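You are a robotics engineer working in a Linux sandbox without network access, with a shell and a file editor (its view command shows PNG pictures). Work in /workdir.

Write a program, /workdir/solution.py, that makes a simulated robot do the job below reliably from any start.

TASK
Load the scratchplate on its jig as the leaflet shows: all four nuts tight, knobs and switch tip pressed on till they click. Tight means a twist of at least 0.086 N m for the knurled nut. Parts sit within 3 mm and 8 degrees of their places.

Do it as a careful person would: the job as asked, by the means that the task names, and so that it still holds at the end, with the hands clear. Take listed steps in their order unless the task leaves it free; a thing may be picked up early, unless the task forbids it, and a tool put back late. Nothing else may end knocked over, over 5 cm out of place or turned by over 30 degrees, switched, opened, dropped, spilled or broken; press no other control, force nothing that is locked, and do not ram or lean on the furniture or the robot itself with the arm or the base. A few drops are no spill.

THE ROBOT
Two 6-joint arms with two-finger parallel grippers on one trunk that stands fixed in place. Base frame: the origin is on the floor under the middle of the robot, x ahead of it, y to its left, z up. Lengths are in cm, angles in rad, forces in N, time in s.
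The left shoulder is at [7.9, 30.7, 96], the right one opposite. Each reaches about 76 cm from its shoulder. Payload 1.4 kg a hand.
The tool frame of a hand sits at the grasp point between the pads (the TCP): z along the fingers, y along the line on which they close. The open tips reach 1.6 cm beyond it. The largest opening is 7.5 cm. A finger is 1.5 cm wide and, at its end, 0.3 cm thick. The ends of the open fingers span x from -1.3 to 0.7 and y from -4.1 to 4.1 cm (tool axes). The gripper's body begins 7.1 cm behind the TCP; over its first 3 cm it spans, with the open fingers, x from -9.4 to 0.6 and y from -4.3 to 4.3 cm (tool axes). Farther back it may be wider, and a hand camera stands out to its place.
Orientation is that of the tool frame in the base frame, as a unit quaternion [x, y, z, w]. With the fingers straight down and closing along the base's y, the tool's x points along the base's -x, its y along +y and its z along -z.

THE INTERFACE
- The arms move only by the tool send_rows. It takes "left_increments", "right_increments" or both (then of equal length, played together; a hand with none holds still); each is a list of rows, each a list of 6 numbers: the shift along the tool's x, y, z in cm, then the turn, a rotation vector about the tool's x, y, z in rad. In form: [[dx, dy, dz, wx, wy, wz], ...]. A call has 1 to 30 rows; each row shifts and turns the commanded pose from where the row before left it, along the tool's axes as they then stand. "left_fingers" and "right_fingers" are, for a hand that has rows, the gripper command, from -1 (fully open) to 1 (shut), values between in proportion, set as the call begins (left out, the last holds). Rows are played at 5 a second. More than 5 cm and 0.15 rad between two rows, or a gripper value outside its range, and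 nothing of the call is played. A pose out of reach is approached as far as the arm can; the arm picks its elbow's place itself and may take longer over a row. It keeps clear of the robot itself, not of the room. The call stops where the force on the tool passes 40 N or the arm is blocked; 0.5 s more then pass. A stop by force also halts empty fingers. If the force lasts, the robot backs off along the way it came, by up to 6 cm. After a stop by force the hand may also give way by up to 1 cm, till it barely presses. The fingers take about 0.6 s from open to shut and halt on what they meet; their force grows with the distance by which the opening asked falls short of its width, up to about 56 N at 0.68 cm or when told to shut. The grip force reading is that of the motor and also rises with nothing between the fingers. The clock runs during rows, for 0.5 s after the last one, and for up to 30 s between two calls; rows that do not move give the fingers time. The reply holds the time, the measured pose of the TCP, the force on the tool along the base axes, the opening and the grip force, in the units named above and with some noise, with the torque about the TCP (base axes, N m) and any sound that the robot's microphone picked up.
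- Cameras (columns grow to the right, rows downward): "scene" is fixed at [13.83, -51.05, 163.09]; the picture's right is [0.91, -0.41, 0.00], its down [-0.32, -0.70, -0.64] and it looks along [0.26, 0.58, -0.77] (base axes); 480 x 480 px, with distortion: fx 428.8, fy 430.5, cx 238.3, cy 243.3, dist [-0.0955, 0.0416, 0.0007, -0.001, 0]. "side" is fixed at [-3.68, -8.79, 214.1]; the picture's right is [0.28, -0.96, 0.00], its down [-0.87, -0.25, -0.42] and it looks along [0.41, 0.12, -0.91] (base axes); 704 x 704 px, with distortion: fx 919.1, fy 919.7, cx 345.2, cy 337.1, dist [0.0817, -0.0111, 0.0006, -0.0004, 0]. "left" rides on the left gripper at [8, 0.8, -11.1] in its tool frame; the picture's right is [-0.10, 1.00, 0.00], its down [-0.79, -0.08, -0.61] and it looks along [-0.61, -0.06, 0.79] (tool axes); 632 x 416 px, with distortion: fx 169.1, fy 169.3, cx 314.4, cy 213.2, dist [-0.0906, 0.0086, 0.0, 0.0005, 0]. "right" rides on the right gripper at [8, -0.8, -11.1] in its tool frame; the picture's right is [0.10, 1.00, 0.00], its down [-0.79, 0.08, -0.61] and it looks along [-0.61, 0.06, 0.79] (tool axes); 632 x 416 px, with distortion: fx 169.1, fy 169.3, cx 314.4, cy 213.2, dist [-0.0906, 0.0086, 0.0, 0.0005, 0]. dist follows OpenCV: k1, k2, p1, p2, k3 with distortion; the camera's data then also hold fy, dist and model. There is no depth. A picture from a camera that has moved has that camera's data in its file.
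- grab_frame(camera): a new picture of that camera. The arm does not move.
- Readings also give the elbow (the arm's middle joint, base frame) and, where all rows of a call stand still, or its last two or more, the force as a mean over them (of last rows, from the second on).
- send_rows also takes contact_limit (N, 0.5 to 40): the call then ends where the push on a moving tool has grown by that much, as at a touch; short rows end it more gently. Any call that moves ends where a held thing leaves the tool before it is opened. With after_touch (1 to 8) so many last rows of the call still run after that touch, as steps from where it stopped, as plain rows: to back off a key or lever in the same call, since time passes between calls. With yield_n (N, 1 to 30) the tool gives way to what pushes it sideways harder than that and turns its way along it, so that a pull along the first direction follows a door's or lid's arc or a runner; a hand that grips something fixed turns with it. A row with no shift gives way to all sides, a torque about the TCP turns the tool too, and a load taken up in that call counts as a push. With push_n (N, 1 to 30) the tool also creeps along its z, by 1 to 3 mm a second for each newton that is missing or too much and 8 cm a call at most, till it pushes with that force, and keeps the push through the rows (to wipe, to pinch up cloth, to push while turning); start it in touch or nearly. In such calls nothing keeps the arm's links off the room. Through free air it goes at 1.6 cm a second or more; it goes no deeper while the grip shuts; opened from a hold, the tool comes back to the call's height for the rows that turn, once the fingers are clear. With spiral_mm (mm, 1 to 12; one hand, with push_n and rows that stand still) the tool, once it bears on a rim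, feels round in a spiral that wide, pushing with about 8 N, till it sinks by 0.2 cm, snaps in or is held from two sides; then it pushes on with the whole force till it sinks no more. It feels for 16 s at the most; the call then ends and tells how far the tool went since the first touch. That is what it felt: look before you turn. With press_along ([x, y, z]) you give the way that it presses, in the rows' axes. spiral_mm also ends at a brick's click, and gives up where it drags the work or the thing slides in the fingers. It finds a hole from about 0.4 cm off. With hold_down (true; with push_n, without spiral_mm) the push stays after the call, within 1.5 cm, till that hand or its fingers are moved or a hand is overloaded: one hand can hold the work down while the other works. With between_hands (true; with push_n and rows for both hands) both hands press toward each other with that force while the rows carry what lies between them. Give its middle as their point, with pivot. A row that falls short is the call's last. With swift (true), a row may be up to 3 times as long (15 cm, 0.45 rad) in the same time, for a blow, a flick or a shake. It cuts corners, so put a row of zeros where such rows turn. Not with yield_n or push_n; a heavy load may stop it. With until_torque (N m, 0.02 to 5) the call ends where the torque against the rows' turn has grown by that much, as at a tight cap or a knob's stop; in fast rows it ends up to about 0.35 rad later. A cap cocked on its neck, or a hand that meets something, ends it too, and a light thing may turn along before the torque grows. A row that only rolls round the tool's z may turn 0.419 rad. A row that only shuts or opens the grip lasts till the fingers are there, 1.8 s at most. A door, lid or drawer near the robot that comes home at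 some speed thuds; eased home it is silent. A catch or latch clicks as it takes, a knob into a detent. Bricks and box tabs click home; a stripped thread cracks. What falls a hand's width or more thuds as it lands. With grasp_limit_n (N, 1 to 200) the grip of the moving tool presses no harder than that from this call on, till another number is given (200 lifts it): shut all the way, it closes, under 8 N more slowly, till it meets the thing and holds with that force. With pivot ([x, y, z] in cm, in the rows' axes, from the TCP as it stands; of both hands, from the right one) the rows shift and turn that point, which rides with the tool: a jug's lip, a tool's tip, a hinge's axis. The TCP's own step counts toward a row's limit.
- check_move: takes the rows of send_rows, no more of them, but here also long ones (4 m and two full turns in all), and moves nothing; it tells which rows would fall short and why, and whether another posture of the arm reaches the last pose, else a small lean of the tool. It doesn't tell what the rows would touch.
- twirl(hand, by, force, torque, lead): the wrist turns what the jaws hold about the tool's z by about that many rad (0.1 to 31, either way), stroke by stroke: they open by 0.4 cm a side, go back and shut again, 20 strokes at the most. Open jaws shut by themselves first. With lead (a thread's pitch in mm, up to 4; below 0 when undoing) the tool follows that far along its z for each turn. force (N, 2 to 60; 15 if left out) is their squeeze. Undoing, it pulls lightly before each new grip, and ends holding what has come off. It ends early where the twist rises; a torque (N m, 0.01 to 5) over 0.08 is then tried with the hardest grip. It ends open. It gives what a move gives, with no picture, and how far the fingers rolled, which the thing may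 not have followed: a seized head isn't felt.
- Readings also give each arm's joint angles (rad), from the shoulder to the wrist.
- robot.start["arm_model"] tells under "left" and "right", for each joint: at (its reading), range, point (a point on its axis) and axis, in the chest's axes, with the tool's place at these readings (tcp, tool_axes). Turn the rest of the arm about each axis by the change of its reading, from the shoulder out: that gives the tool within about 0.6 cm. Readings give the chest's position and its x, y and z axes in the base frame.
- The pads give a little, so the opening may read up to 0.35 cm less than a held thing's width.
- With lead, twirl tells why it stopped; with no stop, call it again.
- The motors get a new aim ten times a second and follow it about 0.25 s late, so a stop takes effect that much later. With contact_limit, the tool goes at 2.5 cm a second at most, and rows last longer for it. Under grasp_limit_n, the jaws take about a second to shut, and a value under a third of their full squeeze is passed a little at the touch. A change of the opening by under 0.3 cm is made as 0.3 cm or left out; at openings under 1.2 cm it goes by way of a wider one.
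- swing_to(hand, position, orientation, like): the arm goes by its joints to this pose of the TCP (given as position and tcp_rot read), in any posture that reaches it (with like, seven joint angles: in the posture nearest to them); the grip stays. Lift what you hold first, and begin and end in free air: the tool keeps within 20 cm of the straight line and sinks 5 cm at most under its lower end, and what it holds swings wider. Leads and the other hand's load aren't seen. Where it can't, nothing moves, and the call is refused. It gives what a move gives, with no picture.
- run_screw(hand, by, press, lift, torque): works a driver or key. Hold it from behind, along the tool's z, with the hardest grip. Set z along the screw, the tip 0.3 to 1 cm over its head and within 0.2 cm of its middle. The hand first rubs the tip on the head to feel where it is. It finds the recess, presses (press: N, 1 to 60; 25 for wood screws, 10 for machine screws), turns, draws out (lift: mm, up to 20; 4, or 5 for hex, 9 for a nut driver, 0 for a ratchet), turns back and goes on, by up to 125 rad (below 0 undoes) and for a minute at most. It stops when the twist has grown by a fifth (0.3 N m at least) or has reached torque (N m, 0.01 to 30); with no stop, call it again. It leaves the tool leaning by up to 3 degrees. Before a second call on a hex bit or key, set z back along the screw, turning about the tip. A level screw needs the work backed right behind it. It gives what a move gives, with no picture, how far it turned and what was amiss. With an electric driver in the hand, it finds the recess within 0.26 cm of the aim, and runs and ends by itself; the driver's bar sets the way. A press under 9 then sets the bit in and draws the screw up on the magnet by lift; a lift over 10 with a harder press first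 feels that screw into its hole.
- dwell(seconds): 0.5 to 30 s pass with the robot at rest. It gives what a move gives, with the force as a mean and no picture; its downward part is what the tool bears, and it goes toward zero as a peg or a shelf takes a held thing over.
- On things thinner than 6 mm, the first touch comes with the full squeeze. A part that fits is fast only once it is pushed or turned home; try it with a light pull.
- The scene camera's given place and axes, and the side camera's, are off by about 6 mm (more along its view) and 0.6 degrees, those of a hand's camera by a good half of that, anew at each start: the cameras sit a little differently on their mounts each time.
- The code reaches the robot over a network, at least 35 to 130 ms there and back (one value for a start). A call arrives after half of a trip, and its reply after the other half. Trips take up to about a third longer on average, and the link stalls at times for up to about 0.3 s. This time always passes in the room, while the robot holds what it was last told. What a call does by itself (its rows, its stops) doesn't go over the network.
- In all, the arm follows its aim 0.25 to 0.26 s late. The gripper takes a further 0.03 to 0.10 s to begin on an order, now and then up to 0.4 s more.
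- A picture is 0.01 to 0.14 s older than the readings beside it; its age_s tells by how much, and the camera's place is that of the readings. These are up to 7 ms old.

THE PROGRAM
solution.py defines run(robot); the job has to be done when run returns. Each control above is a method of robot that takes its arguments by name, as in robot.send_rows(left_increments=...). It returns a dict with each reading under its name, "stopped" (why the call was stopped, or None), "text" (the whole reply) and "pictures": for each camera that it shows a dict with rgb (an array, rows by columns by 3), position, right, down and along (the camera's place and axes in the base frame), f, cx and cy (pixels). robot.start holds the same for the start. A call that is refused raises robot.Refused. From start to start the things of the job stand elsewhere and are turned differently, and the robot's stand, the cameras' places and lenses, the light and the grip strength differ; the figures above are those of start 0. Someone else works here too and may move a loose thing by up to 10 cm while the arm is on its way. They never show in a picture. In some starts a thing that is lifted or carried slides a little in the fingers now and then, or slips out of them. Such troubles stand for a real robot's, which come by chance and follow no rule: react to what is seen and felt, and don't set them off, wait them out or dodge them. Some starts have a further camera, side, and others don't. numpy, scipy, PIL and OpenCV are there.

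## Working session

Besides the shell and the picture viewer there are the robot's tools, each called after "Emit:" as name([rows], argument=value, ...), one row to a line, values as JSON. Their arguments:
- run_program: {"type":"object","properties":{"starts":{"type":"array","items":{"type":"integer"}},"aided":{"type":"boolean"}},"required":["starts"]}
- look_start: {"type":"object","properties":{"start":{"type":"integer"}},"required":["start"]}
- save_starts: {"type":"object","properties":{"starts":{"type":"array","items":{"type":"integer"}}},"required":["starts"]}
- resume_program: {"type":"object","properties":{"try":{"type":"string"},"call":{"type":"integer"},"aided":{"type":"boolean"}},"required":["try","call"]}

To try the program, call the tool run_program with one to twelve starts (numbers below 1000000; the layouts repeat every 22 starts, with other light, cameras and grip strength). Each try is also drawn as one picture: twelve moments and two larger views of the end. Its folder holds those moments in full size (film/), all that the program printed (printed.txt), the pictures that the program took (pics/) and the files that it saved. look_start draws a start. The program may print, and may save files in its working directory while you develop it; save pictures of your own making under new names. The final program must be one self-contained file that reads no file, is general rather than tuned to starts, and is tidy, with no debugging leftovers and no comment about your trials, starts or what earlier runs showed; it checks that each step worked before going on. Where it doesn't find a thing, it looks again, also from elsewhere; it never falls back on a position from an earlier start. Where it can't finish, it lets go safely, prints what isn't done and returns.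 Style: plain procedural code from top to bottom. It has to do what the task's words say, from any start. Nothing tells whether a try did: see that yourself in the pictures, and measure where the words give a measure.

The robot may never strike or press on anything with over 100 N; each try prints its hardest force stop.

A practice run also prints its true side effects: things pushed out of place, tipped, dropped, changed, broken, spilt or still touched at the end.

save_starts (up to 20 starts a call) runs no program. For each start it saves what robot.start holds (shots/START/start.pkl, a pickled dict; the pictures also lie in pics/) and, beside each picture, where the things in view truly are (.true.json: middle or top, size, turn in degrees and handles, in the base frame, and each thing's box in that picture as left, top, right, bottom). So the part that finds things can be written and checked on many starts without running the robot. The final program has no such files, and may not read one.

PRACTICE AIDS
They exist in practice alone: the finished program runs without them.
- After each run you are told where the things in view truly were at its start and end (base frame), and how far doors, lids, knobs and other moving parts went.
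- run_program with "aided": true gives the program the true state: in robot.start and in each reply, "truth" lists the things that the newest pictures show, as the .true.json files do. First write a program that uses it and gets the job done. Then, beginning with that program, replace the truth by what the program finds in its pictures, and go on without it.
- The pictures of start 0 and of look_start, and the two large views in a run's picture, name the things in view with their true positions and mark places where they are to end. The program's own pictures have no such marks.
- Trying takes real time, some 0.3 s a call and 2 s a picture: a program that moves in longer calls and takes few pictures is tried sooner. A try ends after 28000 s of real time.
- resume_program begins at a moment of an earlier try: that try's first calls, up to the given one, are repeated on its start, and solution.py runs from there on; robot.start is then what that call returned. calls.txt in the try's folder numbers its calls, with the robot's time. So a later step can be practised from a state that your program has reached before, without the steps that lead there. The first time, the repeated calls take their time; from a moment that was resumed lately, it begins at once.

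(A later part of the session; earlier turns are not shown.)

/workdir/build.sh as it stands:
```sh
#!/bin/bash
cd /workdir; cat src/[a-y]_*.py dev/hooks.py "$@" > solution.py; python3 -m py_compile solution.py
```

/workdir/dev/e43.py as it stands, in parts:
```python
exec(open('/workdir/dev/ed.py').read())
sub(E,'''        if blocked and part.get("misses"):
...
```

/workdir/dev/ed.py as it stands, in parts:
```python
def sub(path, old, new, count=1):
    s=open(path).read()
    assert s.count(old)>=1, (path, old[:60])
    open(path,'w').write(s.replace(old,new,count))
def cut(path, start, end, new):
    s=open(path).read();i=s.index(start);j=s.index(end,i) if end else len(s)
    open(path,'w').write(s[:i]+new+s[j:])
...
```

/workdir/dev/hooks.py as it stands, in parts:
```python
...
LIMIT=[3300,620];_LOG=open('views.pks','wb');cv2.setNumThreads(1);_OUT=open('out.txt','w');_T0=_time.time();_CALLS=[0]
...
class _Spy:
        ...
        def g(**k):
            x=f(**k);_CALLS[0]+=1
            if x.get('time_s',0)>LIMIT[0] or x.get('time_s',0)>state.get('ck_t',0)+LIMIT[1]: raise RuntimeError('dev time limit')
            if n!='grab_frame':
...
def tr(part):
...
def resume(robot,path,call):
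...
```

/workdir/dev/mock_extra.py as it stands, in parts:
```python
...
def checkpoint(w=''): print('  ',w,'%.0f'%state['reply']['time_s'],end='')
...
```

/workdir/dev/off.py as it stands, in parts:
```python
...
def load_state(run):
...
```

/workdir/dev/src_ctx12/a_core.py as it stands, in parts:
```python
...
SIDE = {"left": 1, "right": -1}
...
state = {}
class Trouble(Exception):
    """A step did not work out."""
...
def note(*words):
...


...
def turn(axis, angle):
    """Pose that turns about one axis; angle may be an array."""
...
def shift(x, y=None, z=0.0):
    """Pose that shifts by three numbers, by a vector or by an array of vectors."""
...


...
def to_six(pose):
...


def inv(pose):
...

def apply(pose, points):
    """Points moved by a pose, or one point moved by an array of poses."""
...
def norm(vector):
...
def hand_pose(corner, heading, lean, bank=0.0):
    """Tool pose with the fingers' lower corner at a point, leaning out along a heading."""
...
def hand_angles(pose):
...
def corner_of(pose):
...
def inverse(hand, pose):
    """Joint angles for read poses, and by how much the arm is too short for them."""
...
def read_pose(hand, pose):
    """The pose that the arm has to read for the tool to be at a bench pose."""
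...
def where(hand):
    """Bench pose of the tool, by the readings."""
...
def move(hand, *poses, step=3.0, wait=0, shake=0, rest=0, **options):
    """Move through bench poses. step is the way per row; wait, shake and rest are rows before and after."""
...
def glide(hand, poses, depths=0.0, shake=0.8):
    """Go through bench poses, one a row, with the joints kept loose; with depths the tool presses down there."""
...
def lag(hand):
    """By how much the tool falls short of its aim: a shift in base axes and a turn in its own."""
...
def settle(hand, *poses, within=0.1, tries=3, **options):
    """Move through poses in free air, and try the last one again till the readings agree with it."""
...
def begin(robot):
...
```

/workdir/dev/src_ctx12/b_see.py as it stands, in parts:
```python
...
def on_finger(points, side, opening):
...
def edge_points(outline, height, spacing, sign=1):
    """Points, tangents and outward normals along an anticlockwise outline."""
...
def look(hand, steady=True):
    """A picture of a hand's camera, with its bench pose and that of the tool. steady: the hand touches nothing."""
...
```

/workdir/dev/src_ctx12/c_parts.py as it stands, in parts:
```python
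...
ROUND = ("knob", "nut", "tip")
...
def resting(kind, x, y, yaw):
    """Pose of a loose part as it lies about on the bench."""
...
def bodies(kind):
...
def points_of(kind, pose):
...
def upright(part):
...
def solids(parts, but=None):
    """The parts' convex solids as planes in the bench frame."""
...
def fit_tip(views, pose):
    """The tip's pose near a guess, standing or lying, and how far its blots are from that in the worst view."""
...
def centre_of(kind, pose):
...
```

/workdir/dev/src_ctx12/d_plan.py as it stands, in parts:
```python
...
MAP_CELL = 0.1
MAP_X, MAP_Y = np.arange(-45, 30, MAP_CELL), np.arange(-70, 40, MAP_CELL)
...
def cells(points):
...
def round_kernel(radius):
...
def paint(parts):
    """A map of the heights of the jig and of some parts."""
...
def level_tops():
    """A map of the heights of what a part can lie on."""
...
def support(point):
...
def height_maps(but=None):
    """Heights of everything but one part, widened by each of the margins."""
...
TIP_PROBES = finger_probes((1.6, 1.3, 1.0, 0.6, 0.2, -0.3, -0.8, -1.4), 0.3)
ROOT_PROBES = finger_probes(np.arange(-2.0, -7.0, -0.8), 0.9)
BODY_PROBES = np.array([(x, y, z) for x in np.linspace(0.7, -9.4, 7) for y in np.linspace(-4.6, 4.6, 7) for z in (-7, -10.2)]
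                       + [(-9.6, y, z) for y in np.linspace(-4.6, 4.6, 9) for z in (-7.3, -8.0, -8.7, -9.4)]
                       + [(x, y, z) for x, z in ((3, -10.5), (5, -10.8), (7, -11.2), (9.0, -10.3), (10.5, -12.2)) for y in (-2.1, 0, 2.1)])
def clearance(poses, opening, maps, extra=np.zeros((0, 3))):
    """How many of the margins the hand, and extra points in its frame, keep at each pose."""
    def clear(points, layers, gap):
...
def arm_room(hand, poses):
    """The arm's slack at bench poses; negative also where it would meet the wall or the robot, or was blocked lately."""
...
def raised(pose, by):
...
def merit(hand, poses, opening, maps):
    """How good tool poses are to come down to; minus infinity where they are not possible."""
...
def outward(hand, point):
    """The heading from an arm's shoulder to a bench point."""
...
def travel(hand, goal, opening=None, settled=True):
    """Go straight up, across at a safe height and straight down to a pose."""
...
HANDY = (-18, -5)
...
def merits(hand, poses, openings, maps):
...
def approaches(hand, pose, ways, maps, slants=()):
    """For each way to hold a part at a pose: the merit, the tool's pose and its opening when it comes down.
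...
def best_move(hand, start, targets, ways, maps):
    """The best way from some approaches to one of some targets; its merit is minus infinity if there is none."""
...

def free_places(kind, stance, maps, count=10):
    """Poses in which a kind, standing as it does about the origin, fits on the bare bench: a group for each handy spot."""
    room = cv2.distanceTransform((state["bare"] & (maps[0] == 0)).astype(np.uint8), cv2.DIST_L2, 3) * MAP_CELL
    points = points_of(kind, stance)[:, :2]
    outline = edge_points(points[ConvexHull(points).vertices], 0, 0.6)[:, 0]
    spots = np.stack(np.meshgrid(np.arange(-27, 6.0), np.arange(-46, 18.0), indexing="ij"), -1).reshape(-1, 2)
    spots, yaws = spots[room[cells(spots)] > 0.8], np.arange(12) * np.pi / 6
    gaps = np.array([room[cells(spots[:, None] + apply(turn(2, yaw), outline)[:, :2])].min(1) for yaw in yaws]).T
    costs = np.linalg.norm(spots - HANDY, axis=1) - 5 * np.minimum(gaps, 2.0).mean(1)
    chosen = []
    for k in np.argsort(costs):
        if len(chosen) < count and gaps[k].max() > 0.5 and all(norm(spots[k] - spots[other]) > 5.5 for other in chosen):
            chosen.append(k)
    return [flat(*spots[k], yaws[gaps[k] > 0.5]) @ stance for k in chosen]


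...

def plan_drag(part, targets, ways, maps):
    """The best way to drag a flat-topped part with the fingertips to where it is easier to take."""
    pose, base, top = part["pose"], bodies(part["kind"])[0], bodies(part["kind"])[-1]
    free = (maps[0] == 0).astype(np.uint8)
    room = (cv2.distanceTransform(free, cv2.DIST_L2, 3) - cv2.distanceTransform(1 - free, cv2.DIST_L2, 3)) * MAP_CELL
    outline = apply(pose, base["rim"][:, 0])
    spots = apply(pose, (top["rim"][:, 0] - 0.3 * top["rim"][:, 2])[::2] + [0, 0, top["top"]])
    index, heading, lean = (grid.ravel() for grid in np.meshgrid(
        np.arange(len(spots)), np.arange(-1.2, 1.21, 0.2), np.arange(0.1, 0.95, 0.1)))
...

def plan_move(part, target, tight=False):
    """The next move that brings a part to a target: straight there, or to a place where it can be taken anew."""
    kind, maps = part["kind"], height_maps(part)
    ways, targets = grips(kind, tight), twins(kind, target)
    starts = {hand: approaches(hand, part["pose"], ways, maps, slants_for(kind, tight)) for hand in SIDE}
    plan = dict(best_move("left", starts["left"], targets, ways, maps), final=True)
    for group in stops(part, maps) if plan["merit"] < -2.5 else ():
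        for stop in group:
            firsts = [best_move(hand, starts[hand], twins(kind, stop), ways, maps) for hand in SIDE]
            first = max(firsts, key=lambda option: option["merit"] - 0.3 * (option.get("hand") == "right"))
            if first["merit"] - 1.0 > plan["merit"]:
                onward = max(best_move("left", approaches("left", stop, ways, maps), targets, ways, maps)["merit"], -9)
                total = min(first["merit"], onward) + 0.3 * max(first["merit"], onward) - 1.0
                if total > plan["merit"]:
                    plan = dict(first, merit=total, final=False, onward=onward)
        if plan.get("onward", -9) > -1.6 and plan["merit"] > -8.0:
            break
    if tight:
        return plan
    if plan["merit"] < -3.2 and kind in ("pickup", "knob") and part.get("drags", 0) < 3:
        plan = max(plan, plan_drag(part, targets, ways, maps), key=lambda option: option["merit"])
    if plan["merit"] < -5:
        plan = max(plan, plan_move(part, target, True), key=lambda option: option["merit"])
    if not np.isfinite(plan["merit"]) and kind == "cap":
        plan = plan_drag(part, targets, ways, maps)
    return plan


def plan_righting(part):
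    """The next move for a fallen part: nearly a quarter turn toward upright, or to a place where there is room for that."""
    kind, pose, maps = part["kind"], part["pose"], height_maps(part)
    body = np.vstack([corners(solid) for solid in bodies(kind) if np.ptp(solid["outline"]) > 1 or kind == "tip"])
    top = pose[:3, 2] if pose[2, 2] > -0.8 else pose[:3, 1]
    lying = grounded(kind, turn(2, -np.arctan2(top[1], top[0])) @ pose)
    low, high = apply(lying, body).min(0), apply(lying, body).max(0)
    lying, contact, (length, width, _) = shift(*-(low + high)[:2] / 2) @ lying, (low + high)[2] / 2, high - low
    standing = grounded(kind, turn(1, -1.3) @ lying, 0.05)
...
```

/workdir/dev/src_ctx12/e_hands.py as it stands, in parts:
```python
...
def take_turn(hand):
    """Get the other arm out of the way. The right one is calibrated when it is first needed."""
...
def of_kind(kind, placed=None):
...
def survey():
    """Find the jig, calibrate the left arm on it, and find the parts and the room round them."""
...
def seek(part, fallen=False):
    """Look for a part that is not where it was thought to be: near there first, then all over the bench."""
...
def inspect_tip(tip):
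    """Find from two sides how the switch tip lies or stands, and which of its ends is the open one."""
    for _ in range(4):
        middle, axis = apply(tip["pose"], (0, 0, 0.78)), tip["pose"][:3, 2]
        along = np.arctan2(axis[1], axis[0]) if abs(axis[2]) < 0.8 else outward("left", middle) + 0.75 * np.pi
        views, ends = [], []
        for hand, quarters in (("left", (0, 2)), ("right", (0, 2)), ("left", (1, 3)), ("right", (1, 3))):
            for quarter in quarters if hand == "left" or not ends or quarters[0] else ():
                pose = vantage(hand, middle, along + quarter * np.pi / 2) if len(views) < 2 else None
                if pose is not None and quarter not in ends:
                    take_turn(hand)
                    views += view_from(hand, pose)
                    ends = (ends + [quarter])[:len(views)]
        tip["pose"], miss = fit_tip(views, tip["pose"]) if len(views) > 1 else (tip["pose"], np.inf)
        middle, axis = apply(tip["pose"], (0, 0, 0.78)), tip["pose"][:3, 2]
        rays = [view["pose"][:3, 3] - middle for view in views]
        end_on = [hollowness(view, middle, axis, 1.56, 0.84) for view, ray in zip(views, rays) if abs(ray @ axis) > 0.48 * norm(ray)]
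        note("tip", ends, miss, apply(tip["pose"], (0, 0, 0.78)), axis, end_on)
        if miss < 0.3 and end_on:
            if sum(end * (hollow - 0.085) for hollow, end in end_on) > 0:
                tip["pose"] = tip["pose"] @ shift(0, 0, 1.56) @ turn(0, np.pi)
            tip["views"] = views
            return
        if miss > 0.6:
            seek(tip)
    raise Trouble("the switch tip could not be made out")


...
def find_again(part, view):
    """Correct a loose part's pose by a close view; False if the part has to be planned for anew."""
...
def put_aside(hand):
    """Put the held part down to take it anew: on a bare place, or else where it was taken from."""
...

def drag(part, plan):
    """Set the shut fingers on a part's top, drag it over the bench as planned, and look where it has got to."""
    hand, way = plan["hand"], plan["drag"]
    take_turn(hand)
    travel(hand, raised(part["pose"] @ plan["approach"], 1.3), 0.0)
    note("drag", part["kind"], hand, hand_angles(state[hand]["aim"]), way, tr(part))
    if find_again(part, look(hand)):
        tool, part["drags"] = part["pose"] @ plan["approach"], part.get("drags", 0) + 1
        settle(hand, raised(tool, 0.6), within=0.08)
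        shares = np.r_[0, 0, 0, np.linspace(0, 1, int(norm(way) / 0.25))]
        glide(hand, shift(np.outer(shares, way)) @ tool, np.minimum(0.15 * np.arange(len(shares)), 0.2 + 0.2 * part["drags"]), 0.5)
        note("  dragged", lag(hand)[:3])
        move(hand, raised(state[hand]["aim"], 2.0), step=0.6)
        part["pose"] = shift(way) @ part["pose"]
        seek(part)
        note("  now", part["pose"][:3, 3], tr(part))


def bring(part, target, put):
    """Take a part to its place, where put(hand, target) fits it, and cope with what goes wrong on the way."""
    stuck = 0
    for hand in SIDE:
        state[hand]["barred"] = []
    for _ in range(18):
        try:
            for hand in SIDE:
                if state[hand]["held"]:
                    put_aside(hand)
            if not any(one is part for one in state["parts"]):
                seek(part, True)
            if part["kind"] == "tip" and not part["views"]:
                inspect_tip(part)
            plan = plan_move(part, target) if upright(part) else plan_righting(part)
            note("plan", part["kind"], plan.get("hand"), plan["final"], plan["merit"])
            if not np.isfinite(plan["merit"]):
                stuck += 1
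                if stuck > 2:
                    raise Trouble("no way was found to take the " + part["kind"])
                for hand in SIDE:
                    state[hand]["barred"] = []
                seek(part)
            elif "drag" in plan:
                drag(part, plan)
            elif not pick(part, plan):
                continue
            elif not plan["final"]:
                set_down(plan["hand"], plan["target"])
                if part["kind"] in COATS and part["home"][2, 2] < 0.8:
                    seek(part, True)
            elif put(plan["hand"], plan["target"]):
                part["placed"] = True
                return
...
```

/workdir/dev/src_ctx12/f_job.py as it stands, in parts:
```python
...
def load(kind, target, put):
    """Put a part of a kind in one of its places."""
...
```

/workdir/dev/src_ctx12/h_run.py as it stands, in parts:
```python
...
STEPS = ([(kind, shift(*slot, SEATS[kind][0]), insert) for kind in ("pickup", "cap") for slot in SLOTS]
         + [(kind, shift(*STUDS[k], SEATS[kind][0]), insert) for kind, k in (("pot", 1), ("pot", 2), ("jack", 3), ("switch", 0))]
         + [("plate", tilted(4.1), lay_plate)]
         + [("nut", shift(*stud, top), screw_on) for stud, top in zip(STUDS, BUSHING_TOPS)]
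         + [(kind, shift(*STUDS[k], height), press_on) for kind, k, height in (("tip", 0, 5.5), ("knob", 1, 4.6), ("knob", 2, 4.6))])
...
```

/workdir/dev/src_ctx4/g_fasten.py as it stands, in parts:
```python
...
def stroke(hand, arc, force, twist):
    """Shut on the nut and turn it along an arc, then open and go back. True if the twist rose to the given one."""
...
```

```bash
cd /workdir; cat dev/ed.py; cat > /tmp/e1.py <<'E'
exec(open('/workdir/dev/ed.py').read())
cut(D,'def plan_drag(','def plan_move(','''def touches(part, spots, maps):
    """For each hand, the poses in which its shut fingertips rest on spots of a part, which spots, and their merits.

    Laid over on its side, the hand reaches farther."""
    angles = [(heading, lean, 0) for heading in np.arange(-1.2, 1.21, 0.2) for lean in np.arange(0.1, 0.95, 0.1)]
    angles += [(-side * heading, 0, side * bank) for side in (1, -1) for heading in np.arange(0.9, 2.2, 0.1)
               for bank in np.arange(0.7, 1.16, 0.05)]
    index, (heading, lean, bank) = np.repeat(np.arange(len(spots)), len(angles)), np.tile(angles, (len(spots), 1)).T
    fingertip = shift(np.where(bank, 0.45, 0.4 * (not upright(part))), 0.28 * np.sign(bank))
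    tools = {hand: hand_pose(spots[index], outward(hand, spots[0]) + heading, lean, bank) @ fingertip for hand in SIDE}
    return {hand: (tools[hand], index, merit(hand, tools[hand], 0.0, maps) - lean - 2 * abs(bank) - (hand == "right"))
            for hand in SIDE}


def best_stroke(part, options, bonuses, path, maps):
    """The best of some touches from which to follow a path, with a bonus for each spot."""
    best = dict(merit=-np.inf)
    for hand, (tools, index, starts) in options.items():
        likely = np.argsort(-starts - bonuses[index])[:150]
        scores = bonuses[index[likely]] + np.min([starts[likely]] + [
            merit(hand, shift(way) @ tools[likely], 0.0, maps) for way in path[::-(len(path) // 3 + 1)]], 0)
        if scores.max() > best["merit"]:
            best = dict(merit=scores.max(), hand=hand, path=path, approach=inv(part["pose"]) @ tools[likely[np.argmax(scores)]])
    return best


def plan_drag(part, ease=None):
    """The best way to drag a part with the fingertips. ease(pose) tells how good a place is; else a near, open one is."""
    kind, pose, maps = part["kind"], part["pose"], height_maps(part)
    centre, base, top = centre_of(kind, pose), bodies(kind)[0], bodies(kind)[-1]
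    level = support(centre)
    free = (maps[0] <= level).astype(np.uint8)
    room = (cv2.distanceTransform(free, cv2.DIST_L2, 3) - cv2.distanceTransform(1 - free, cv2.DIST_L2, 3)) * MAP_CELL
    floor, outline = level_tops() == level if level else state["bare"], footprint(kind, pose)
    flat_top = upright(part) and kind in ("pickup", "cap", "knob")
    column = centre + np.outer(np.arange(3, -1, -0.02), (0, 0, 1))
    inside = np.any([(column @ planes[:, :3].T + planes[:, 3]).max(1) < 0 for planes in solids([part])], 0)
    spots = apply(pose, (top["rim"][:, 0] - 0.3 * top["rim"][:, 2])[::2] + [0, 0, top["top"]]) if flat_top else column[inside][:1]
    options, best = touches(part, spots, maps), dict(merit=-np.inf)
    for length in (3, 5.5, 8):
        for angle in np.pi + np.arange(-np.pi, np.pi - 0.01, np.pi / (8 if flat_top else 24)):
            way = np.array([np.cos(angle), np.sin(angle), 0])
            path = np.outer(np.linspace(0, length, int(length / 0.25)), way)
            gaps = room[cells(outline + path[:, None])].min(1)
            if gaps.min() < min(gaps[0], 0.15 + 0.35 * flat_top) - 0.1 or not floor[cells(centre + path[-1])]:
                continue
            ahead = apply(inv(pose), spots + 1.3 * way)
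            topples = flat_top & ((ahead @ base["planes"][:-2, :3].T + base["planes"][:-2, 3]).max(1) > 0)
            rolling = (kind in ROUND + ("pot",) and not upright(part)) * length * norm(np.cross(way, pose[:3, 2]))
            plan = best_stroke(part, options, np.where(topples, -np.inf, -1.5 - 0.1 * length - 2 * rolling ** 2), path, maps)
            if 0.5 * plan["merit"] > best["merit"]:
                onward = ease(shift(path[-1]) @ pose) if ease else (
                    min(gaps[-1], 2.5) - 2.5 - 0.3 * max(norm((centre + path[-1])[:2] - HANDY), 8))
                best = max(best, dict(plan, merit=0.5 * plan["merit"] + onward), key=lambda option: option["merit"])
    return best


def plan_tipping(part):
    """The best way to tip a fallen pickup or cap over one of its long edges with the fingertips, toward upright."""
    kind, pose, maps = part["kind"], part["pose"], height_maps(part)
    foot, crown = (bodies(kind)[k]["outline"][:, 1].max() for k in (0, -1))
    up, height, places = np.sign(pose[2, 1]), bodies(kind)[-1]["top"], np.arange(-2, 2.1)
    cases = ([((foot * up, 0.1), (-foot * up, 0), -up * np.arccos(pose[2, 2]))] if pose[2, 2] > -0.8 else
             [((0.85 * side, 0), (crown * side, height), side * np.pi / 2) for side in (1, -1)])
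    plans = [dict(merit=-np.inf)]
    for touch, edge, angle in cases:
        poses = pose @ shift(0, *edge) @ turn(0, angle * np.r_[np.linspace(0, 0.68, 15), 1]) @ inv(shift(0, *edge))
        path = apply(poses[:-1], (0, *touch)) - apply(pose, (0, *touch))
        if maps[0][cells(footprint(kind, poses[-1]))].max() <= support(centre_of(kind, pose)):
            options = touches(part, apply(pose, [(x, *touch) for x in places]), maps)
            plans.append(best_stroke(part, options, -0.4 * abs(places), np.vstack([path, path[-1] * [1.3, 1.3, 1]]), maps))
    return max(plans, key=lambda option: option["merit"])


''')
sub(D,'''def free_places(kind, stance, maps, count=10):''','''def footprint(kind, pose):
    """Points along the outline of a part as seen from above."""
    points = points_of(kind, pose)[:, :2]
    return edge_points(points[ConvexHull(points).vertices], 0, 0.4)[:, 0]


def free_places(kind, stance, maps, count=10):''')
sub(D,'''    points = points_of(kind, stance)[:, :2]
    outline = edge_points(points[ConvexHull(points).vertices], 0, 0.6)[:, 0]
''','''    outline = footprint(kind, stance)
''')
cut(D,'''    if tight:
        return plan
''','def plan_righting(','''    if tight:
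        return plan

    def ease(pose):
        start = approaches("left", pose, ways, maps)
        return max(best_move("left", start, targets, ways, maps)["merit"], (start[0] + ways[2]).max() - 2, -7)

    if plan["merit"] < -3.2 and kind in ("pickup", "knob") and part.get("drags", 0) < 3:
        plan = max(plan, plan_drag(part, ease), key=lambda option: option["merit"])
    if plan["merit"] < -5:
        plan = max(plan, plan_move(part, target, True), key=lambda option: option["merit"])
    return plan


''')
open(D,'a').write('''

def plan_next(part, target):
    """The next move for a part, however it lies. One that cannot be taken where it is gets dragged elsewhere."""
    kind = part["kind"]
    if upright(part):
        plan = plan_move(part, target)
    else:
        plan = plan_tipping(part) if kind == "pickup" else plan_righting(part)
        if kind == "cap" and (plan["merit"] < -4 or part.get("misses", 0) > 2):
            plan = plan_tipping(part)
    return plan if np.isfinite(plan["merit"]) or kind == "plate" else plan_drag(part)
''')
cut(E,'def drag(','def bring(','''def stroke(part, plan):
    """Set the shut fingers on a part, drag it or tip it over as planned, and look where it has got to."""
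    hand, path = plan["hand"], np.vstack([np.zeros((3, 3)), plan["path"]])
    take_turn(hand)
    travel(hand, raised(part["pose"] @ plan["approach"], 1.3), 0.0)
    note("stroke", part["kind"], hand, hand_angles(state[hand]["aim"]), path[-1], tr(part))
    if find_again(part, look(hand)):
        tool, part["drags"] = part["pose"] @ plan["approach"], part.get("drags", 0) + 1
        settle(hand, raised(tool, 0.6), within=0.08)
        depth = min(0.2 + 0.2 * part["drags"], 0.4 if part["kind"] == "tip" else 0.8)
        glide(hand, shift(path) @ tool, np.minimum(0.15 * np.arange(len(path)), depth), 0.5)
        note("  stroked", lag(hand)[:3])
        move(hand, raised(state[hand]["aim"], 2.0 - path[-1, 2]), step=0.6)
        part["pose"] = shift(*path[-1, :2]) @ part["pose"]
        seek(part)
        note("  now", centre_of(part["kind"], part["pose"]), part["pose"][:3, 2], tr(part))


''')
sub(E,'''            if part["kind"] == "tip" and not part["views"]:
                inspect_tip(part)
            plan = plan_move(part, target) if upright(part) else plan_righting(part)
            note("plan", part["kind"], plan.get("hand"), plan["final"], plan["merit"])
''','''            made_out = part["kind"] != "tip" or part["views"] or inspect_tip(part)
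            plan = plan_next(part, target) if made_out else plan_drag(part)
            note("plan", part["kind"], plan.get("hand"), plan.get("final"), plan["merit"])
''')
sub(E,'''            elif "drag" in plan:
                drag(part, plan)
''','''            elif "path" in plan:
                stroke(part, plan)
''')
sub(E,'''    """Find from two sides how the switch tip lies or stands, and which of its ends is the open one."""
    for _ in range(4):''','''    """Find from two sides how the switch tip lies or stands, and which of its ends is open; False if that fails."""
    tip["views"] = []
    for _ in range(3):''')
sub(E,'''        tip["pose"], miss = fit_tip(views, tip["pose"]) if len(views) > 1 else (tip["pose"], np.inf)
''','''        if len(views) < 2:
            seek(tip)
            return False
        tip["pose"], miss = fit_tip(views, tip["pose"])
''')
sub(E,'''            tip["views"] = views
            return
        if miss > 0.6:
            seek(tip)
    raise Trouble("the switch tip could not be made out")''','''            tip["views"] = views
            return True
        if miss > 0.6:
            seek(tip)
    return False''')
E
python3 /tmp/e1.py; cat > dev/w45.py <<'E'
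exec(open('dev/off.py').read())
import time
def pp(p): print({k:(round(v,2) if isinstance(v,float) else v if np.ndim(v)==0 else v[-1] if k=='path' else to_six(v)) for k,v in p.items() if k not in('approach','grip')})
load_state('032_start99');part=[p for p in state['parts'] if p['kind']=='pickup' and not upright(p)][0]
t=time.time();p=plan_next(part,STEPS[0][1]);pp(p);print(hand_angles(part['pose']@p['approach']),corner_of(part['pose']@p['approach']),p['path'],time.time()-t)
t=time.time();p=plan_drag(part);pp(p);print(time.time()-t)
state.clear();state.update(pickle.load(open('runs/032_start107/ck555.pkl','rb')))
tip=of_kind('tip')[0];tip['pose']=resting('tip',13.55,-13.58,0.04)
for k in range(6):
    t=time.time();p=plan_next(tip,STEPS[15][1]);pp(p)
    if 'path' not in p: break
    T=tip['pose']@p['approach'];print(hand_angles(T),corner_of(T),inverse(p['hand'],read_pose(p['hand'],T))[0],time.time()-t);tip['pose']=shift(p['path'][-1])@tip['pose']
E
python3 dev/w45.py
```

```text
def sub(path, old, new, count=1):
    s=open(path).read()
    assert s.count(old)>=1, (path, old[:60])
    open(path,'w').write(s.replace(old,new,count))
def cut(path, start, end, new):
    s=open(path).read();i=s.index(start);j=s.index(end,i) if end else len(s)
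    open(path,'w').write(s[:i]+new+s[j:])
A,B,C,D,E,F,G,H=['/workdir/src/'+n+'.py' for n in 'a_core b_see c_parts d_plan e_hands f_job g_fasten h_run'.split()]
{'merit': np.float64(-0.1), 'hand': 'left', 'path': array([ 0.133,  3.528, -0.865])}
[-0.259  0.1   -0.   ] [-16.38    4.261   2.306] [[ 0.     0.     0.   ]
 [ 0.008  0.209  0.059]
 [ 0.016  0.423  0.099]
 [ 0.024  0.639  0.12 ]
 [ 0.032  0.857  0.122]
 [ 0.041  1.073  0.103]
 [ 0.049  1.287  0.066]
 [ 0.057  1.497  0.009]
 [ 0.064  1.701 -0.066]
 [ 0.072  1.898 -0.16 ]
 [ 0.079  2.085 -0.27 ]
 [ 0.085  2.262 -0.397]
 [ 0.092  2.426 -0.539]
 [ 0.097  2.577 -0.696]
 [ 0.103  2.713 -0.865]
 [ 0.133  3.528 -0.865]] 0.3270111083984375
{'merit': np.float64(-4.49), 'hand': 'left', 'path': array([-0.392,  2.974,  0.   ])}
3.377906560897827
{'merit': np.float64(-14.73), 'hand': 'left', 'path': array([-2.38 , -1.826,  0.   ])}
[-1.798 -0.     0.85 ] [ 13.827 -13.183   1.05 ] [-0.413  1.452  0.64   0.22   0.175 -1.453] 2.643800973892212
{'merit': np.float64(-9.87), 'hand': 'left', 'path': array([-7.932, -1.044,  0.   ])}
[-1.834 -0.     0.85 ] [ 11.46 -15.02   1.05] [-0.451  1.334  0.885  0.092  0.176 -1.451] 2.859668016433716
{'merit': np.float64(-2.17), 'hand': 'left', 'opening': np.float64(1.94), 'width': np.float64(0.84), 'target': array([-18.387,  -5.671,   0.42 ,  -0.815,   1.412,   0.815]), 'final': False}
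```

```bash
cd /workdir; cat > /tmp/e2.py <<'E'
exec(open('/workdir/dev/ed.py').read())
sub(D,'''    floor, outline = level_tops() == level if level else state["bare"], footprint(kind, pose)
''','''    floor = level_tops() == level if level else state["bare"] | (cv2.dilate(paint([]), round_kernel(4.0)) > 0)
    outline = footprint(kind, pose)
''')
E
python3 /tmp/e2.py; python3 dev/w45.py | tail -8
```

```text
 [ 0.133  3.528 -0.865]] 0.3012831211090088
{'merit': np.float64(-4.49), 'hand': 'left', 'path': array([-0.392,  2.974,  0.   ])}
3.3050544261932373
{'merit': np.float64(-14.73), 'hand': 'left', 'path': array([-2.38 , -1.826,  0.   ])}
[-1.798 -0.     0.85 ] [ 13.827 -13.183   1.05 ] [-0.413  1.452  0.64   0.22   0.175 -1.453] 3.150813579559326
{'merit': np.float64(-9.87), 'hand': 'left', 'path': array([-7.932, -1.044,  0.   ])}
[-1.834 -0.     0.85 ] [ 11.46 -15.02   1.05] [-0.451  1.334  0.885  0.092  0.176 -1.451] 3.2891604900360107
{'merit': np.float64(-2.17), 'hand': 'left', 'opening': np.float64(1.94), 'width': np.float64(0.84), 'target': array([-18.387,  -5.671,   0.42 ,  -0.815,   1.412,   0.815]), 'final': False}
```

```bash
cd /workdir; cat > dev/w46.py <<'E'
exec(open('dev/off.py').read())
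state.clear();state.update(pickle.load(open('runs/032_start107/ck555.pkl','rb')))
tip=of_kind('tip')[0];tip['pose']=resting('tip',13.55,-13.58,0.04)
maps=height_maps(tip);spots=np.array([[13.55,-13.58,0.84]])
tools,index,starts=touches(tip,spots,maps)['left']
for k in np.argsort(-starts)[:25]:
    T=tools[k]
    if not np.isfinite(starts[k]): break
    s=''
    for a in (0,0.13,0.26,0.39):
        w=-np.array([np.cos(a),np.sin(a),0]);s+=' | '+''.join(str(int(clearance((shift(w*L)@T)[None],0.0,maps)[0])) for L in (1,2,3,4,5.5))
    print(hand_angles(T),round(starts[k],2),round(arm_room('left',T[None])[0],2),s)
# what limits
T=tools[np.argmax(starts)];T=shift(-3,-.4)@T
for name,P,gap in (('tips',np.vstack([on_finger(TIP_PROBES,s,0) for s in (1,-1)]),.02),('roots',np.vstack([on_finger(ROOT_PROBES,s,0) for s in (1,-1)]),.2),('body',BODY_PROBES,.4)):
    S=apply(T,P);g=S[:,2]-maps[2][cells(S)];k=np.argmin(g);print(name,g[k],P[k],S[k])
E
python3 dev/w46.py
```

```text
[-2.098  0.     0.85 ] -2.12 0.32  | 30000 | 30000 | 30000 | 30000
[-1.998 -0.     0.85 ] -2.27 0.29  | 00000 | 30000 | 30000 | 30003
[-2.198 -0.     0.85 ] -2.48 0.24  | 30000 | 30000 | 30000 | 30000
[-2.198 -0.     0.8  ] -2.57 0.21  | 30000 | 30000 | 30000 | 30000
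[-1.898 -0.     0.85 ] -2.58 0.22  | 30000 | 30000 | 30000 | 30003
[-2.098 -0.     0.8  ] -2.59 0.2  | 30000 | 30000 | 30000 | 30000
[-1.998 -0.     0.8  ] -2.78 0.16  | 30000 | 30000 | 30000 | 30003
[-2.298 -0.     0.8  ] -2.89 0.14  | 30000 | 30000 | 32000 | 33000
[-2.298 -0.     0.85 ] -2.93 0.15  | 00000 | 30000 | 30000 | 30000
[-1.798 -0.     0.85 ] -3.11 0.12  | 00000 | 00000 | 00000 | 30033
[-1.898 -0.     0.8  ] -3.19 0.08  | 30000 | 30000 | 30000 | 30003
tips -0.7542811048018079 [ 0.63 -0.61 -0.3 ] [  9.37  -12.737   1.846]
roots -0.008766568503506544 [ 0.63  -1.112 -2.   ] [  7.98  -11.928   2.591]
body 0.6703237997722136 [ 0.7 -4.6 -7. ] [ 2.78  -8.818  3.27 ]
```

```bash
cd /workdir; cat > /tmp/e3.py <<'E'
exec(open('/workdir/dev/ed.py').read())
sub(D,'''    for length in (3, 5.5, 8):
        for angle in np.pi + np.arange(-np.pi, np.pi - 0.01, np.pi / (8 if flat_top else 24)):''','''    rolls = kind in ROUND + ("pot",) and not upright(part)
    for length in (3, 5.5, 8) + (1, 1.8) * rolls:
        for angle in np.arange(0, 2 * np.pi - 0.01, np.pi / (24 if rolls else 8)):''')
sub(D,'''            rolling = (kind in ROUND + ("pot",) and not upright(part)) * length * norm(np.cross(way, pose[:3, 2]))
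            plan = best_stroke(part, options, np.where(topples, -np.inf, -1.5 - 0.1 * length - 2 * rolling ** 2), path, maps)
''','''            rolls_off = rolls * 12 * max(0, length * norm(np.cross(way, pose[:3, 2])) - 0.8)
            plan = best_stroke(part, options, np.where(topples, -np.inf, -1.5 - 0.1 * length - rolls_off), path, maps)
''')
E
python3 /tmp/e3.py; cat > dev/w47.py <<'E'
exec(open('dev/off.py').read())
import time
state.clear();state.update(pickle.load(open('runs/032_start107/ck555.pkl','rb')))
tip=of_kind('tip')[0]
for x,y,yaw in eval(sys.argv[1]):
  tip['pose']=resting('tip',x,y,yaw);print('from',x,y,yaw)
  for k in range(10):
    t=time.time();p=plan_next(tip,STEPS[15][1])
    if 'path' not in p: print('  end',p['merit']);break
    T=tip['pose']@p['approach'];w=p['path'][-1];a=tip['pose'][:3,2];al=(w@a)*a
    tip['pose']=shift(al+(w-al)/2)@tip['pose']
    print('  ',round(p['merit'],2),p['hand'],hand_angles(T),w[:2],'->',centre_of('tip',tip['pose'])[:2],round(time.time()-t,1))
E
python3 dev/w47.py "[(13.55,-13.58,0.04),(13.2,-13.58,0.6),(13.5,-13.6,-0.5)]" & python3 dev/w47.py "[(12.7,-13.58,1.5),(13.5,-16,2.),(11,-20,0.)]" > /tmp/b.txt; wait; cat /tmp/b.txt
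```

```text
from 13.55 -13.58 0.04
   -11.37 left [-2.098 -0.     0.85 ] [-0.966  0.259] -> [ 12.585 -13.47 ] 5.0
   -11.29 left [-2.001 -0.     0.85 ] [0.609 0.793] -> [ 13.209 -13.06 ] 5.4
   -11.3 left [-1.993 -0.     0.85 ] [-0.707 -0.707] -> [ 12.488 -13.429] 5.3
   -11.36 left [-2.101 -0.     0.75 ] [-0.609 -0.793] -> [ 11.864 -13.838] 5.1
   -11.26 left [-2.109 -0.     0.75 ] [0.609 0.793] -> [ 12.488 -13.429] 5.1
   -11.36 left [-2.101 -0.     0.75 ] [-0.609 -0.793] -> [ 11.864 -13.838] 5.3
   -11.26 left [-2.109 -0.     0.75 ] [0.609 0.793] -> [ 12.488 -13.429] 5.3
   -11.36 left [-2.101 -0.     0.75 ] [-0.609 -0.793] -> [ 11.864 -13.838] 5.4
   -11.26 left [-2.109 -0.     0.75 ] [0.609 0.793] -> [ 12.488 -13.429] 5.3
   -11.36 left [-2.101 -0.     0.75 ] [-0.609 -0.793] -> [ 11.864 -13.838] 5.2
from 13.2 -13.58 0.6
   -11.2 left [-2.2  -0.    0.75] [-6.928 -4.   ] -> [  6.44  -17.835] 5.2
   -9.68 left [-2.093 -0.     0.7  ] [0.131 0.991] -> [  6.781 -17.151] 8.9
   -9.49 left [-2.081 -0.     0.7  ] [-0.966  0.259] -> [  6.029 -17.205] 8.5
   -9.04 left [0.013 0.9   0.   ] [-0.966  0.259] -> [  5.278 -17.259] 8.6
   -8.8 left [0.008 0.8   0.   ] [-0.966  0.259] -> [  4.526 -17.314] 8.6
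  end -4.43576216898637
from 13.5 -13.6 -0.5
   -11.34 left [-2.099 -0.     0.85 ] [-0.966  0.259] -> [ 12.586 -13.235] 4.7
   -11.27 left [-1.998 -0.     0.8  ] [-0.131  0.991] -> [ 12.262 -12.598] 4.8
   -11.17 left [-1.99 -0.    0.8 ] [ 0.259 -0.966] -> [ 12.694 -13.247] 4.7
   -11.26 left [-1.997 -0.     0.8  ] [-0.259  0.966] -> [ 12.262 -12.598] 5.0
   -11.17 left [-1.99 -0.    0.8 ] [ 0.259 -0.966] -> [ 12.694 -13.247] 4.9
   -11.26 left [-1.997 -0.     0.8  ] [-0.259  0.966] -> [ 12.262 -12.598] 4.9
   -11.17 left [-1.99 -0.    0.8 ] [ 0.259 -0.966] -> [ 12.694 -13.247] 4.7
   -11.26 left [-1.997 -0.     0.8  ] [-0.259  0.966] -> [ 12.262 -12.598] 4.9
   -11.17 left [-1.99 -0.    0.8 ] [ 0.259 -0.966] -> [ 12.694 -13.247] 4.6
   -11.26 left [-1.997 -0.     0.8  ] [-0.259  0.966] -> [ 12.262 -12.598] 4.9
from 12.7 -13.58 1.5
   -11.13 left [-2.002  0.     0.85 ] [-0.131  0.991] -> [ 12.669 -12.601] 5.4
   -11.06 left [-1.988 -0.     0.85 ] [0. 1.] -> [ 12.704 -11.603] 5.6
   -11.08 left [-1.974 -0.     0.8  ] [-0.383 -0.924] -> [ 12.479 -12.538] 5.5
   -11.03 left [-1.988 -0.     0.8  ] [-0.131  0.991] -> [ 12.449 -11.554] 5.1
   -11.0 left [-1.975  0.     0.8  ] [-0.131 -0.991] -> [ 12.348 -12.547] 5.1
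   -11.0 left [-1.989 -0.     0.8  ] [0. 1.] -> [ 12.384 -11.55 ] 5.2
   -11.0 left [-1.975 -0.     0.8  ] [-0. -1.] -> [ 12.348 -12.547] 5.2
   -11.0 left [-1.989 -0.     0.8  ] [0. 1.] -> [ 12.384 -11.55 ] 5.4
   -11.0 left [-1.975 -0.     0.8  ] [-0. -1.] -> [ 12.348 -12.547] 5.2
   -11.0 left [-1.989 -0.     0.8  ] [0. 1.] -> [ 12.384 -11.55 ] 5.1
from 13.5 -16 2.0
   -11.67 left [-2.231  0.     0.85 ] [-1.273  1.273] -> [ 12.515 -14.601] 4.9
   -11.26 left [-2.117 -0.     0.8  ] [-0.383  0.924] -> [ 12.115 -13.685] 5.2
   -11.19 left [-2.106 -0.     0.8  ] [0.259 0.966] -> [ 12.084 -12.852] 4.9
   -11.15 left [-2.094 -0.     0.75 ] [-0.131 -0.991] -> [ 12.195 -13.732] 4.8
   -11.2 left [-2.106 -0.     0.8  ] [0.131 0.991] -> [ 12.084 -12.852] 4.9
   -11.15 left [-2.094 -0.     0.75 ] [-0.131 -0.991] -> [ 12.195 -13.732] 4.8
   -11.2 left [-2.106 -0.     0.8  ] [0.131 0.991] -> [ 12.084 -12.852] 4.7
   -11.15 left [-2.094 -0.     0.75 ] [-0.131 -0.991] -> [ 12.195 -13.732] 4.7
   -11.2 left [-2.106 -0.     0.8  ] [0.131 0.991] -> [ 12.084 -12.852] 4.8
   -11.15 left [-2.094 -0.     0.75 ] [-0.131 -0.991] -> [ 12.195 -13.732] 4.8
from 11 -20 0.0
   -11.22 left [-2.097 -0.     0.9  ] [-0.609  0.793] -> [ 10.386 -19.603] 7.2
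   -11.13 left [-2.095 -0.     0.85 ] [-0.609  0.793] -> [  9.777 -19.207] 7.8
   -10.84 left [-2.093 -0.     0.8  ] [-0.609  0.793] -> [  9.169 -18.81 ] 8.0
   -10.31 left [-2.091 -0.     0.8  ] [-5.453  0.718] -> [  3.716 -18.451] 8.1
  end -2.5250000000000004
```

```bash
cd /workdir; cat > /tmp/e4.py <<'E'
exec(open('/workdir/dev/ed.py').read())
sub(D,'''def plan_drag(part, ease=None):
    """The best way to drag a part with the fingertips. ease(pose) tells how good a place is; else a near, open one is."""''','''def remoteness(room):
    """A map of how long the way is to an open place in front of the robot; narrow passages count for more."""
    costs = np.float32(MAP_CELL * np.interp(room, (0, 0.5, 3.5), (9, 4, 1)))
    goal = (room > 3) & (np.hypot(*np.meshgrid(MAP_X - HANDY[0], MAP_Y - HANDY[1], indexing="ij")) < 15)
    ways = np.float32(np.where(goal, 0, 999))
    for k in range(500):
        ways = np.minimum(ways, cv2.erode(ways, round_kernel(0.1) if k % 2 else None) + costs)
    return ways


def plan_drag(part, ease=None):
    """The best way to drag a part with the fingertips. ease(pose) tells how good a place is; else a less remote one is."""''')
sub(D,'''    options, best = touches(part, spots, maps), dict(merit=-np.inf)
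''','''    options, best, remote = touches(part, spots, maps), dict(merit=-np.inf), None if ease else remoteness(room)
''')
cut(D,'''            if 0.5 * plan["merit"] > best["merit"]:
''','''                best = max(best, dict(plan''','''            if 0.5 * plan["merit"] > best["merit"]:
                onward = ease(shift(path[-1]) @ pose) if ease else -1.5 * remote[cells(centre + path[-1])]
''')
E
python3 /tmp/e4.py; python3 dev/w47.py "[(13.55,-13.58,0.04),(13.2,-13.58,0.6),(13.5,-13.6,-0.5)]" > /tmp/a.txt & python3 dev/w47.py "[(12.7,-13.58,1.5),(13.5,-16,2.),(11,-20,0.)]" > /tmp/b.txt; wait; cat /tmp/a.txt /tmp/b.txt
```

```text
from 13.55 -13.58 0.04
   -42.94 left [-2.198 -0.     0.8  ] [-1.559 -0.9  ] -> [ 11.969 -14.062] 4.8
   -38.4 left [-2.112 -0.     0.7  ] [-5.313 -1.424] -> [  6.633 -14.881] 4.9
   -18.83 left [-1.849 -0.     0.7  ] [-7.932 -1.044] -> [ -1.313 -15.562] 6.0
  end -2.175
from 13.2 -13.58 0.6
   -34.32 left [-2.2  -0.    0.75] [-6.928 -4.   ] -> [  6.44  -17.835] 5.1
   -31.3 left [ 1.207 -0.    -0.7  ] [-1.785 -0.235] -> [  4.885 -18.406] 8.8
   -29.3 left [-0.011  0.8    0.   ] [-1.785 -0.235] -> [  3.33  -18.976] 8.2
   -28.12 left [-0.429  0.7    0.   ] [-0.924  0.383] -> [  2.643 -18.939] 7.4
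  end -7.940622916572957
from 13.5 -13.6 -0.5
   -43.2 left [-2.099 -0.     0.85 ] [-0.924 -0.383] -> [ 12.758 -13.639] 5.2
   -43.17 left [-2.002 -0.     0.85 ] [ 0.131 -0.991] -> [ 13.083 -14.276] 5.3
   -42.24 left [-2.11 -0.    0.85] [-0.924 -0.383] -> [ 12.345 -14.317] 5.2
   -42.37 left [-2.213 -0.     0.75 ] [-0.924 -0.383] -> [ 11.608 -14.358] 5.1
   -41.44 left [-2.117 -0.     0.75 ] [ 0.131 -0.991] -> [ 11.932 -14.995] 5.1
   -40.89 left [-2.125 -0.     0.75 ] [-0.924 -0.383] -> [ 11.195 -15.036] 5.1
   -40.22 left [-2.129 -0.     0.75 ] [-0.924 -0.383] -> [ 10.458 -15.077] 5.3
   -39.36 left [-2.033 -0.     0.75 ] [-0.924 -0.383] -> [  9.721 -15.118] 5.2
   -38.53 left [-1.937 -0.     0.75 ] [-1.8  0. ] -> [  8.127 -14.739] 6.1
   -36.82 left [-1.74 -0.    0.75] [-1.8  0. ] -> [  6.534 -14.36 ] 5.2
from 12.7 -13.58 1.5
   -41.7 left [-2.002  0.     0.85 ] [-0.776 -2.898] -> [ 12.207 -16.503] 5.0
   -40.88 left [-2.144 -0.     0.85 ] [-0.9   -1.559] -> [ 11.7  -18.09] 5.0
   -40.17 left [-1.968  0.     0.95 ] [-0.793 -0.609] -> [ 11.28  -18.725] 6.1
   -39.77 left [-2.078 -0.     0.85 ] [-0.707  0.707] -> [ 10.949 -18.044] 6.8
   -39.02 left [-2.071 -0.     0.85 ] [-0.707  0.707] -> [ 10.619 -17.364] 6.5
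   -38.42 left [-2.064 -0.     0.85 ] [-0.793 -0.609] -> [ 10.199 -17.999] 6.8
   -37.93 left [-2.074 -0.     0.8  ] [-0.707  0.707] -> [  9.869 -17.319] 7.8
   -37.34 left [-2.067 -0.     0.8  ] [-0.793 -0.609] -> [  9.448 -17.954] 8.1
   -36.72 left [-2.078 -0.     0.8  ] [-0.707  0.707] -> [  9.118 -17.274] 8.0
  end -4.392488308634846
from 13.5 -16 2.0
   -42.57 left [-2.231  0.     0.85 ] [-1.273  1.273] -> [ 12.515 -14.601] 4.8
   -41.88 left [-2.017 -0.     0.85 ] [-0.5   -0.866] -> [ 12.385 -15.298] 5.3
   -41.76 left [-2.027 -0.     0.85 ] [-0.5   -0.866] -> [ 12.256 -15.994] 5.1
   -40.94 left [-1.937 -0.     0.85 ] [-0.966  0.259] -> [ 11.64  -15.575] 5.2
   -40.46 left [-2.034 -0.     0.85 ] [-0.5   -0.866] -> [ 11.511 -16.271] 5.5
   -39.51 left [-2.044 -0.     0.85 ] [-0.966  0.259] -> [ 10.895 -15.852] 5.5
   -39.36 left [-2.041 -0.     0.8  ] [-0.5   -0.866] -> [ 10.766 -16.549] 5.3
   -38.42 left [-2.052 -0.     0.8  ] [-0.966  0.259] -> [ 10.15  -16.129] 6.5
   -38.3 left [-2.049 -0.     0.8  ] [-0.966  0.259] -> [  9.535 -15.71 ] 6.4
   -37.28 left [-2.046 -0.     0.75 ] [-0.5   -0.866] -> [  9.405 -16.407] 6.3
from 11 -20 0.0
   -32.81 left [-1.997 -0.     0.95 ] [-7.932  1.044] -> [  3.063 -19.478] 7.0
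   -14.54 left [-0.638  0.7    0.   ] [-7.932  1.044] -> [ -4.868 -18.956] 5.1
   -2.23 left [-0.291  0.5    0.   ] [-5.453  0.718] -> [-10.321 -18.597] 6.0
  end -1.7750000000000006
```

```bash
cd /workdir; cat > dev/x3.py <<'E'
def main(robot):
    if robot.start['time_s']>10:
        resume(robot,'032_start99/state.pkl',86)
        part=[p for p in state['parts'] if p['kind']=='pickup' and not upright(p)][0]
        bring(part,*STEPS[0][1:]);checkpoint('pickup')
        return
    begin(robot);survey();checkpoint('survey');LIMIT[1]=900
    bring(of_kind('tip')[0],STEPS[15][1],lambda hand,t: put_aside(hand) or True);checkpoint('tip')
E
./build.sh dev/empty.py; cat dev/mock.py | head -60; timeout 500 python3 dev/mock.py dev/empty.py 23 26 | tail
```

```text
# logic test without physics or pictures: python3 dev/mock.py dev/eN.py run [run...]
exec(open('/workdir/dev/off.py').read())
import time,traceback,copy
K={**pickle.load(open('dev/known0.pkl','rb')),**pickle.load(open('dev/known1.pkl','rb'))}
VERB=os.environ.get('V')
def note(*w):
    if VERB or str(w[0]).isupper(): print('   ',*[round(x,2) if isinstance(x,float) else x for x in w])
class Mock:
    class Refused(Exception): pass
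    def __init__(s,start):
        s.start=start;s.r=dict(start);s.P={};s.n=0
        for h in SIDE:
            P=shift(start[h+'_position']);P[:3,:3]=Rotation.from_quat(start[h+'_tcp_rot']).as_matrix();s.P[h]=P
    def send_rows(s,**k):
        s.n+=1;s.r=dict(s.r,stopped=None,text='')
        for h in SIDE:
            for row in k.get(h+'_increments',[]):
                f=3 if k.get('swift') else 1;assert norm(row[:3])<=5*f and (norm(row[3:])<=0.15*f or norm(row[3:5])<1e-6),row
                s.P[h]=s.P[h]@to_pose(row);s.r['time_s']+=0.2
            if h+'_fingers' in k:
                w=(1-k[h+'_fingers'])*3.75;s.r[h+'_gripper_width']=w if w>0.01 else state.get('mock_width',0)
            s.r[h+'_position']=s.P[h][:3,3].copy();s.r[h+'_tcp_rot']=Rotation.from_matrix(s.P[h][:3,:3]).as_quat()
        s.r['time_s']+=0.7;return s.r
    def dwell(s,seconds): return s.r
def look(hand,steady=True):
    t=where(hand);carry(hand,t);state['pics']=state.get('pics',0)+1;state[hand]['sights']=[0]*9
    return dict(tool=t,agree=0,fixed=True,hand=hand,pose=t@CAMERA_MOUNT[hand])
def pin_down(views,kind,pose,*a,**k): return pose,0.8,0.8
def fit_pose(views,shape,pose,*a,**k): return pose,0.9
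def search_pose(views,shape,poses,*a,**k): return poses[len(poses)//2],0.9
def find_jig(): move('left',hand_pose((40,26,19),0,0.35));set_bench(BENCH)
def add_missing(*a,**k): state['parts']=copy.deepcopy(K[RUN]);return True
_mr=map_room
def map_room(v): _mr([v for v in views(RUN) if v['hand']=='left'])
_pick=pick
def pick(part,plan): state['mock_width']=plan['width']-0.1;return _pick(part,plan)
exec(open(sys.argv[1]).read())
if os.path.exists('dev/mock_extra.py'): exec(open('dev/mock_extra.py').read())
for n in sys.argv[2:]:
    RUN='008_start'+n;BENCH=views(RUN)[0]['bench'];st=pickle.load(open('shots/%d/start.pkl'%(int(n)%22),'rb'));r=Mock(st);t=time.time()
    print('==',n,BENCH[:2,3].round())
    try: main(r)
    except Exception: print(traceback.format_exc()[-600:])
    print('   calls',r.n,'pics',state.get('pics'),'robot %.0fs cpu %.0fs'%(r.r['time_s'],time.time()-t))
== 23 [65. 23.]
   pickup 60   pickup 85   pickup 110   cap 136   cap 164   cap 191   pot 222   pot 293   jack 319   switch 347   plate 429   nut 502   nut 577   nut 652   nut 726SEEK SEEK SEEK    tip 892   knob 921   knob 950The scratchplate is loaded.
   calls 352 pics 150 robot 954s cpu 73s
== 26 [65. 23.]
   pickup 59   pickup 85   pickup 112   cap 143   cap 178   cap 211   pot 237   pot 265   jack 295   switch 326   plate 415   nut 490   nut 564   nut 637   nut 707SEEK SEEK    tip 827   knob 860SEEK    knob 900The scratchplate is loaded.
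   calls 332 pics 142 robot 904s cpu 47s
```

```bash
cd /workdir; cat dev/mock_extra.py
```

```text
def tr(p): return None
def checkpoint(w=''): print('  ',w,'%.0f'%state['reply']['time_s'],end='')
def fit_tip(v,p): return p,0.1
def hollowness(v,m,a,*k): return (0.0,1) if (v['pose'][:3,3]-m)@a>0 else (1.2,-1)
_it=inspect_tip
def inspect_tip(t):
    if os.environ.get('FLIP') and not state.get('flipped'): state['flipped']=1;t['pose']=t['pose']@shift(0,0,1.56)@turn(0,np.pi)
    _it(t)
def fit_plate(v,p,piv):
    return (p if state['left']['held'] or state['right']['held'] or not state.setdefault('nrub',0) else shift(0,0,3.6)),0.7
_rub=knead
def knead(*a): state['nrub']=1;return _rub(*a)
def shown_edges(*a): return np.zeros((3,3,3))
_sw=swing
def swing(hand,*a,**k):
    state['mock_width']=1.5;x=_sw(hand,*a,**k)
    if 'until_torque' in k: state['reply']['stopped']='torque'
    return x
_gl=glide
def glide(hand,poses,depths=0.0,shake=0.8):
    x=_gl(hand,poses if np.max(depths)!=0.3 else list(poses)+[raised(poses[-1],-0.2)],0.0,shake)
    if np.max(depths)>1: state['heard'].append('snap')
    return x
def add_missing(*a,**k):
    state['parts']=copy.deepcopy(K[RUN])
    for p in state['parts']:
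        p['views']=[]
        if p['kind']=='nut': p['pose'][2,3]=1.32
        if p['kind']=='tip': p['pose'][2,3]=0.42
    return True
if 'main' not in globals(): main=run
def seek(part,fallen=False): print('SEEK',end=' ')
def edge_scores(v,s,poses,o=()): return np.zeros(len(poses))
```

```bash
cd /workdir; sed -i 's/^    _it(t)$/    return _it(t)/' dev/mock_extra.py; timeout 500 python3 dev/mock.py dev/empty.py 26 | tail -3; ./build.sh dev/x3.py
```

```text
== 26 [65. 23.]
   pickup 59   pickup 85   pickup 112   cap 143   cap 178   cap 211   pot 237   pot 265   jack 295   switch 326   plate 415   nut 490   nut 564   nut 637   nut 707   tip 811   knob 843SEEK    knob 883The scratchplate is loaded.
   calls 324 pics 140 robot 887s cpu 30s
```

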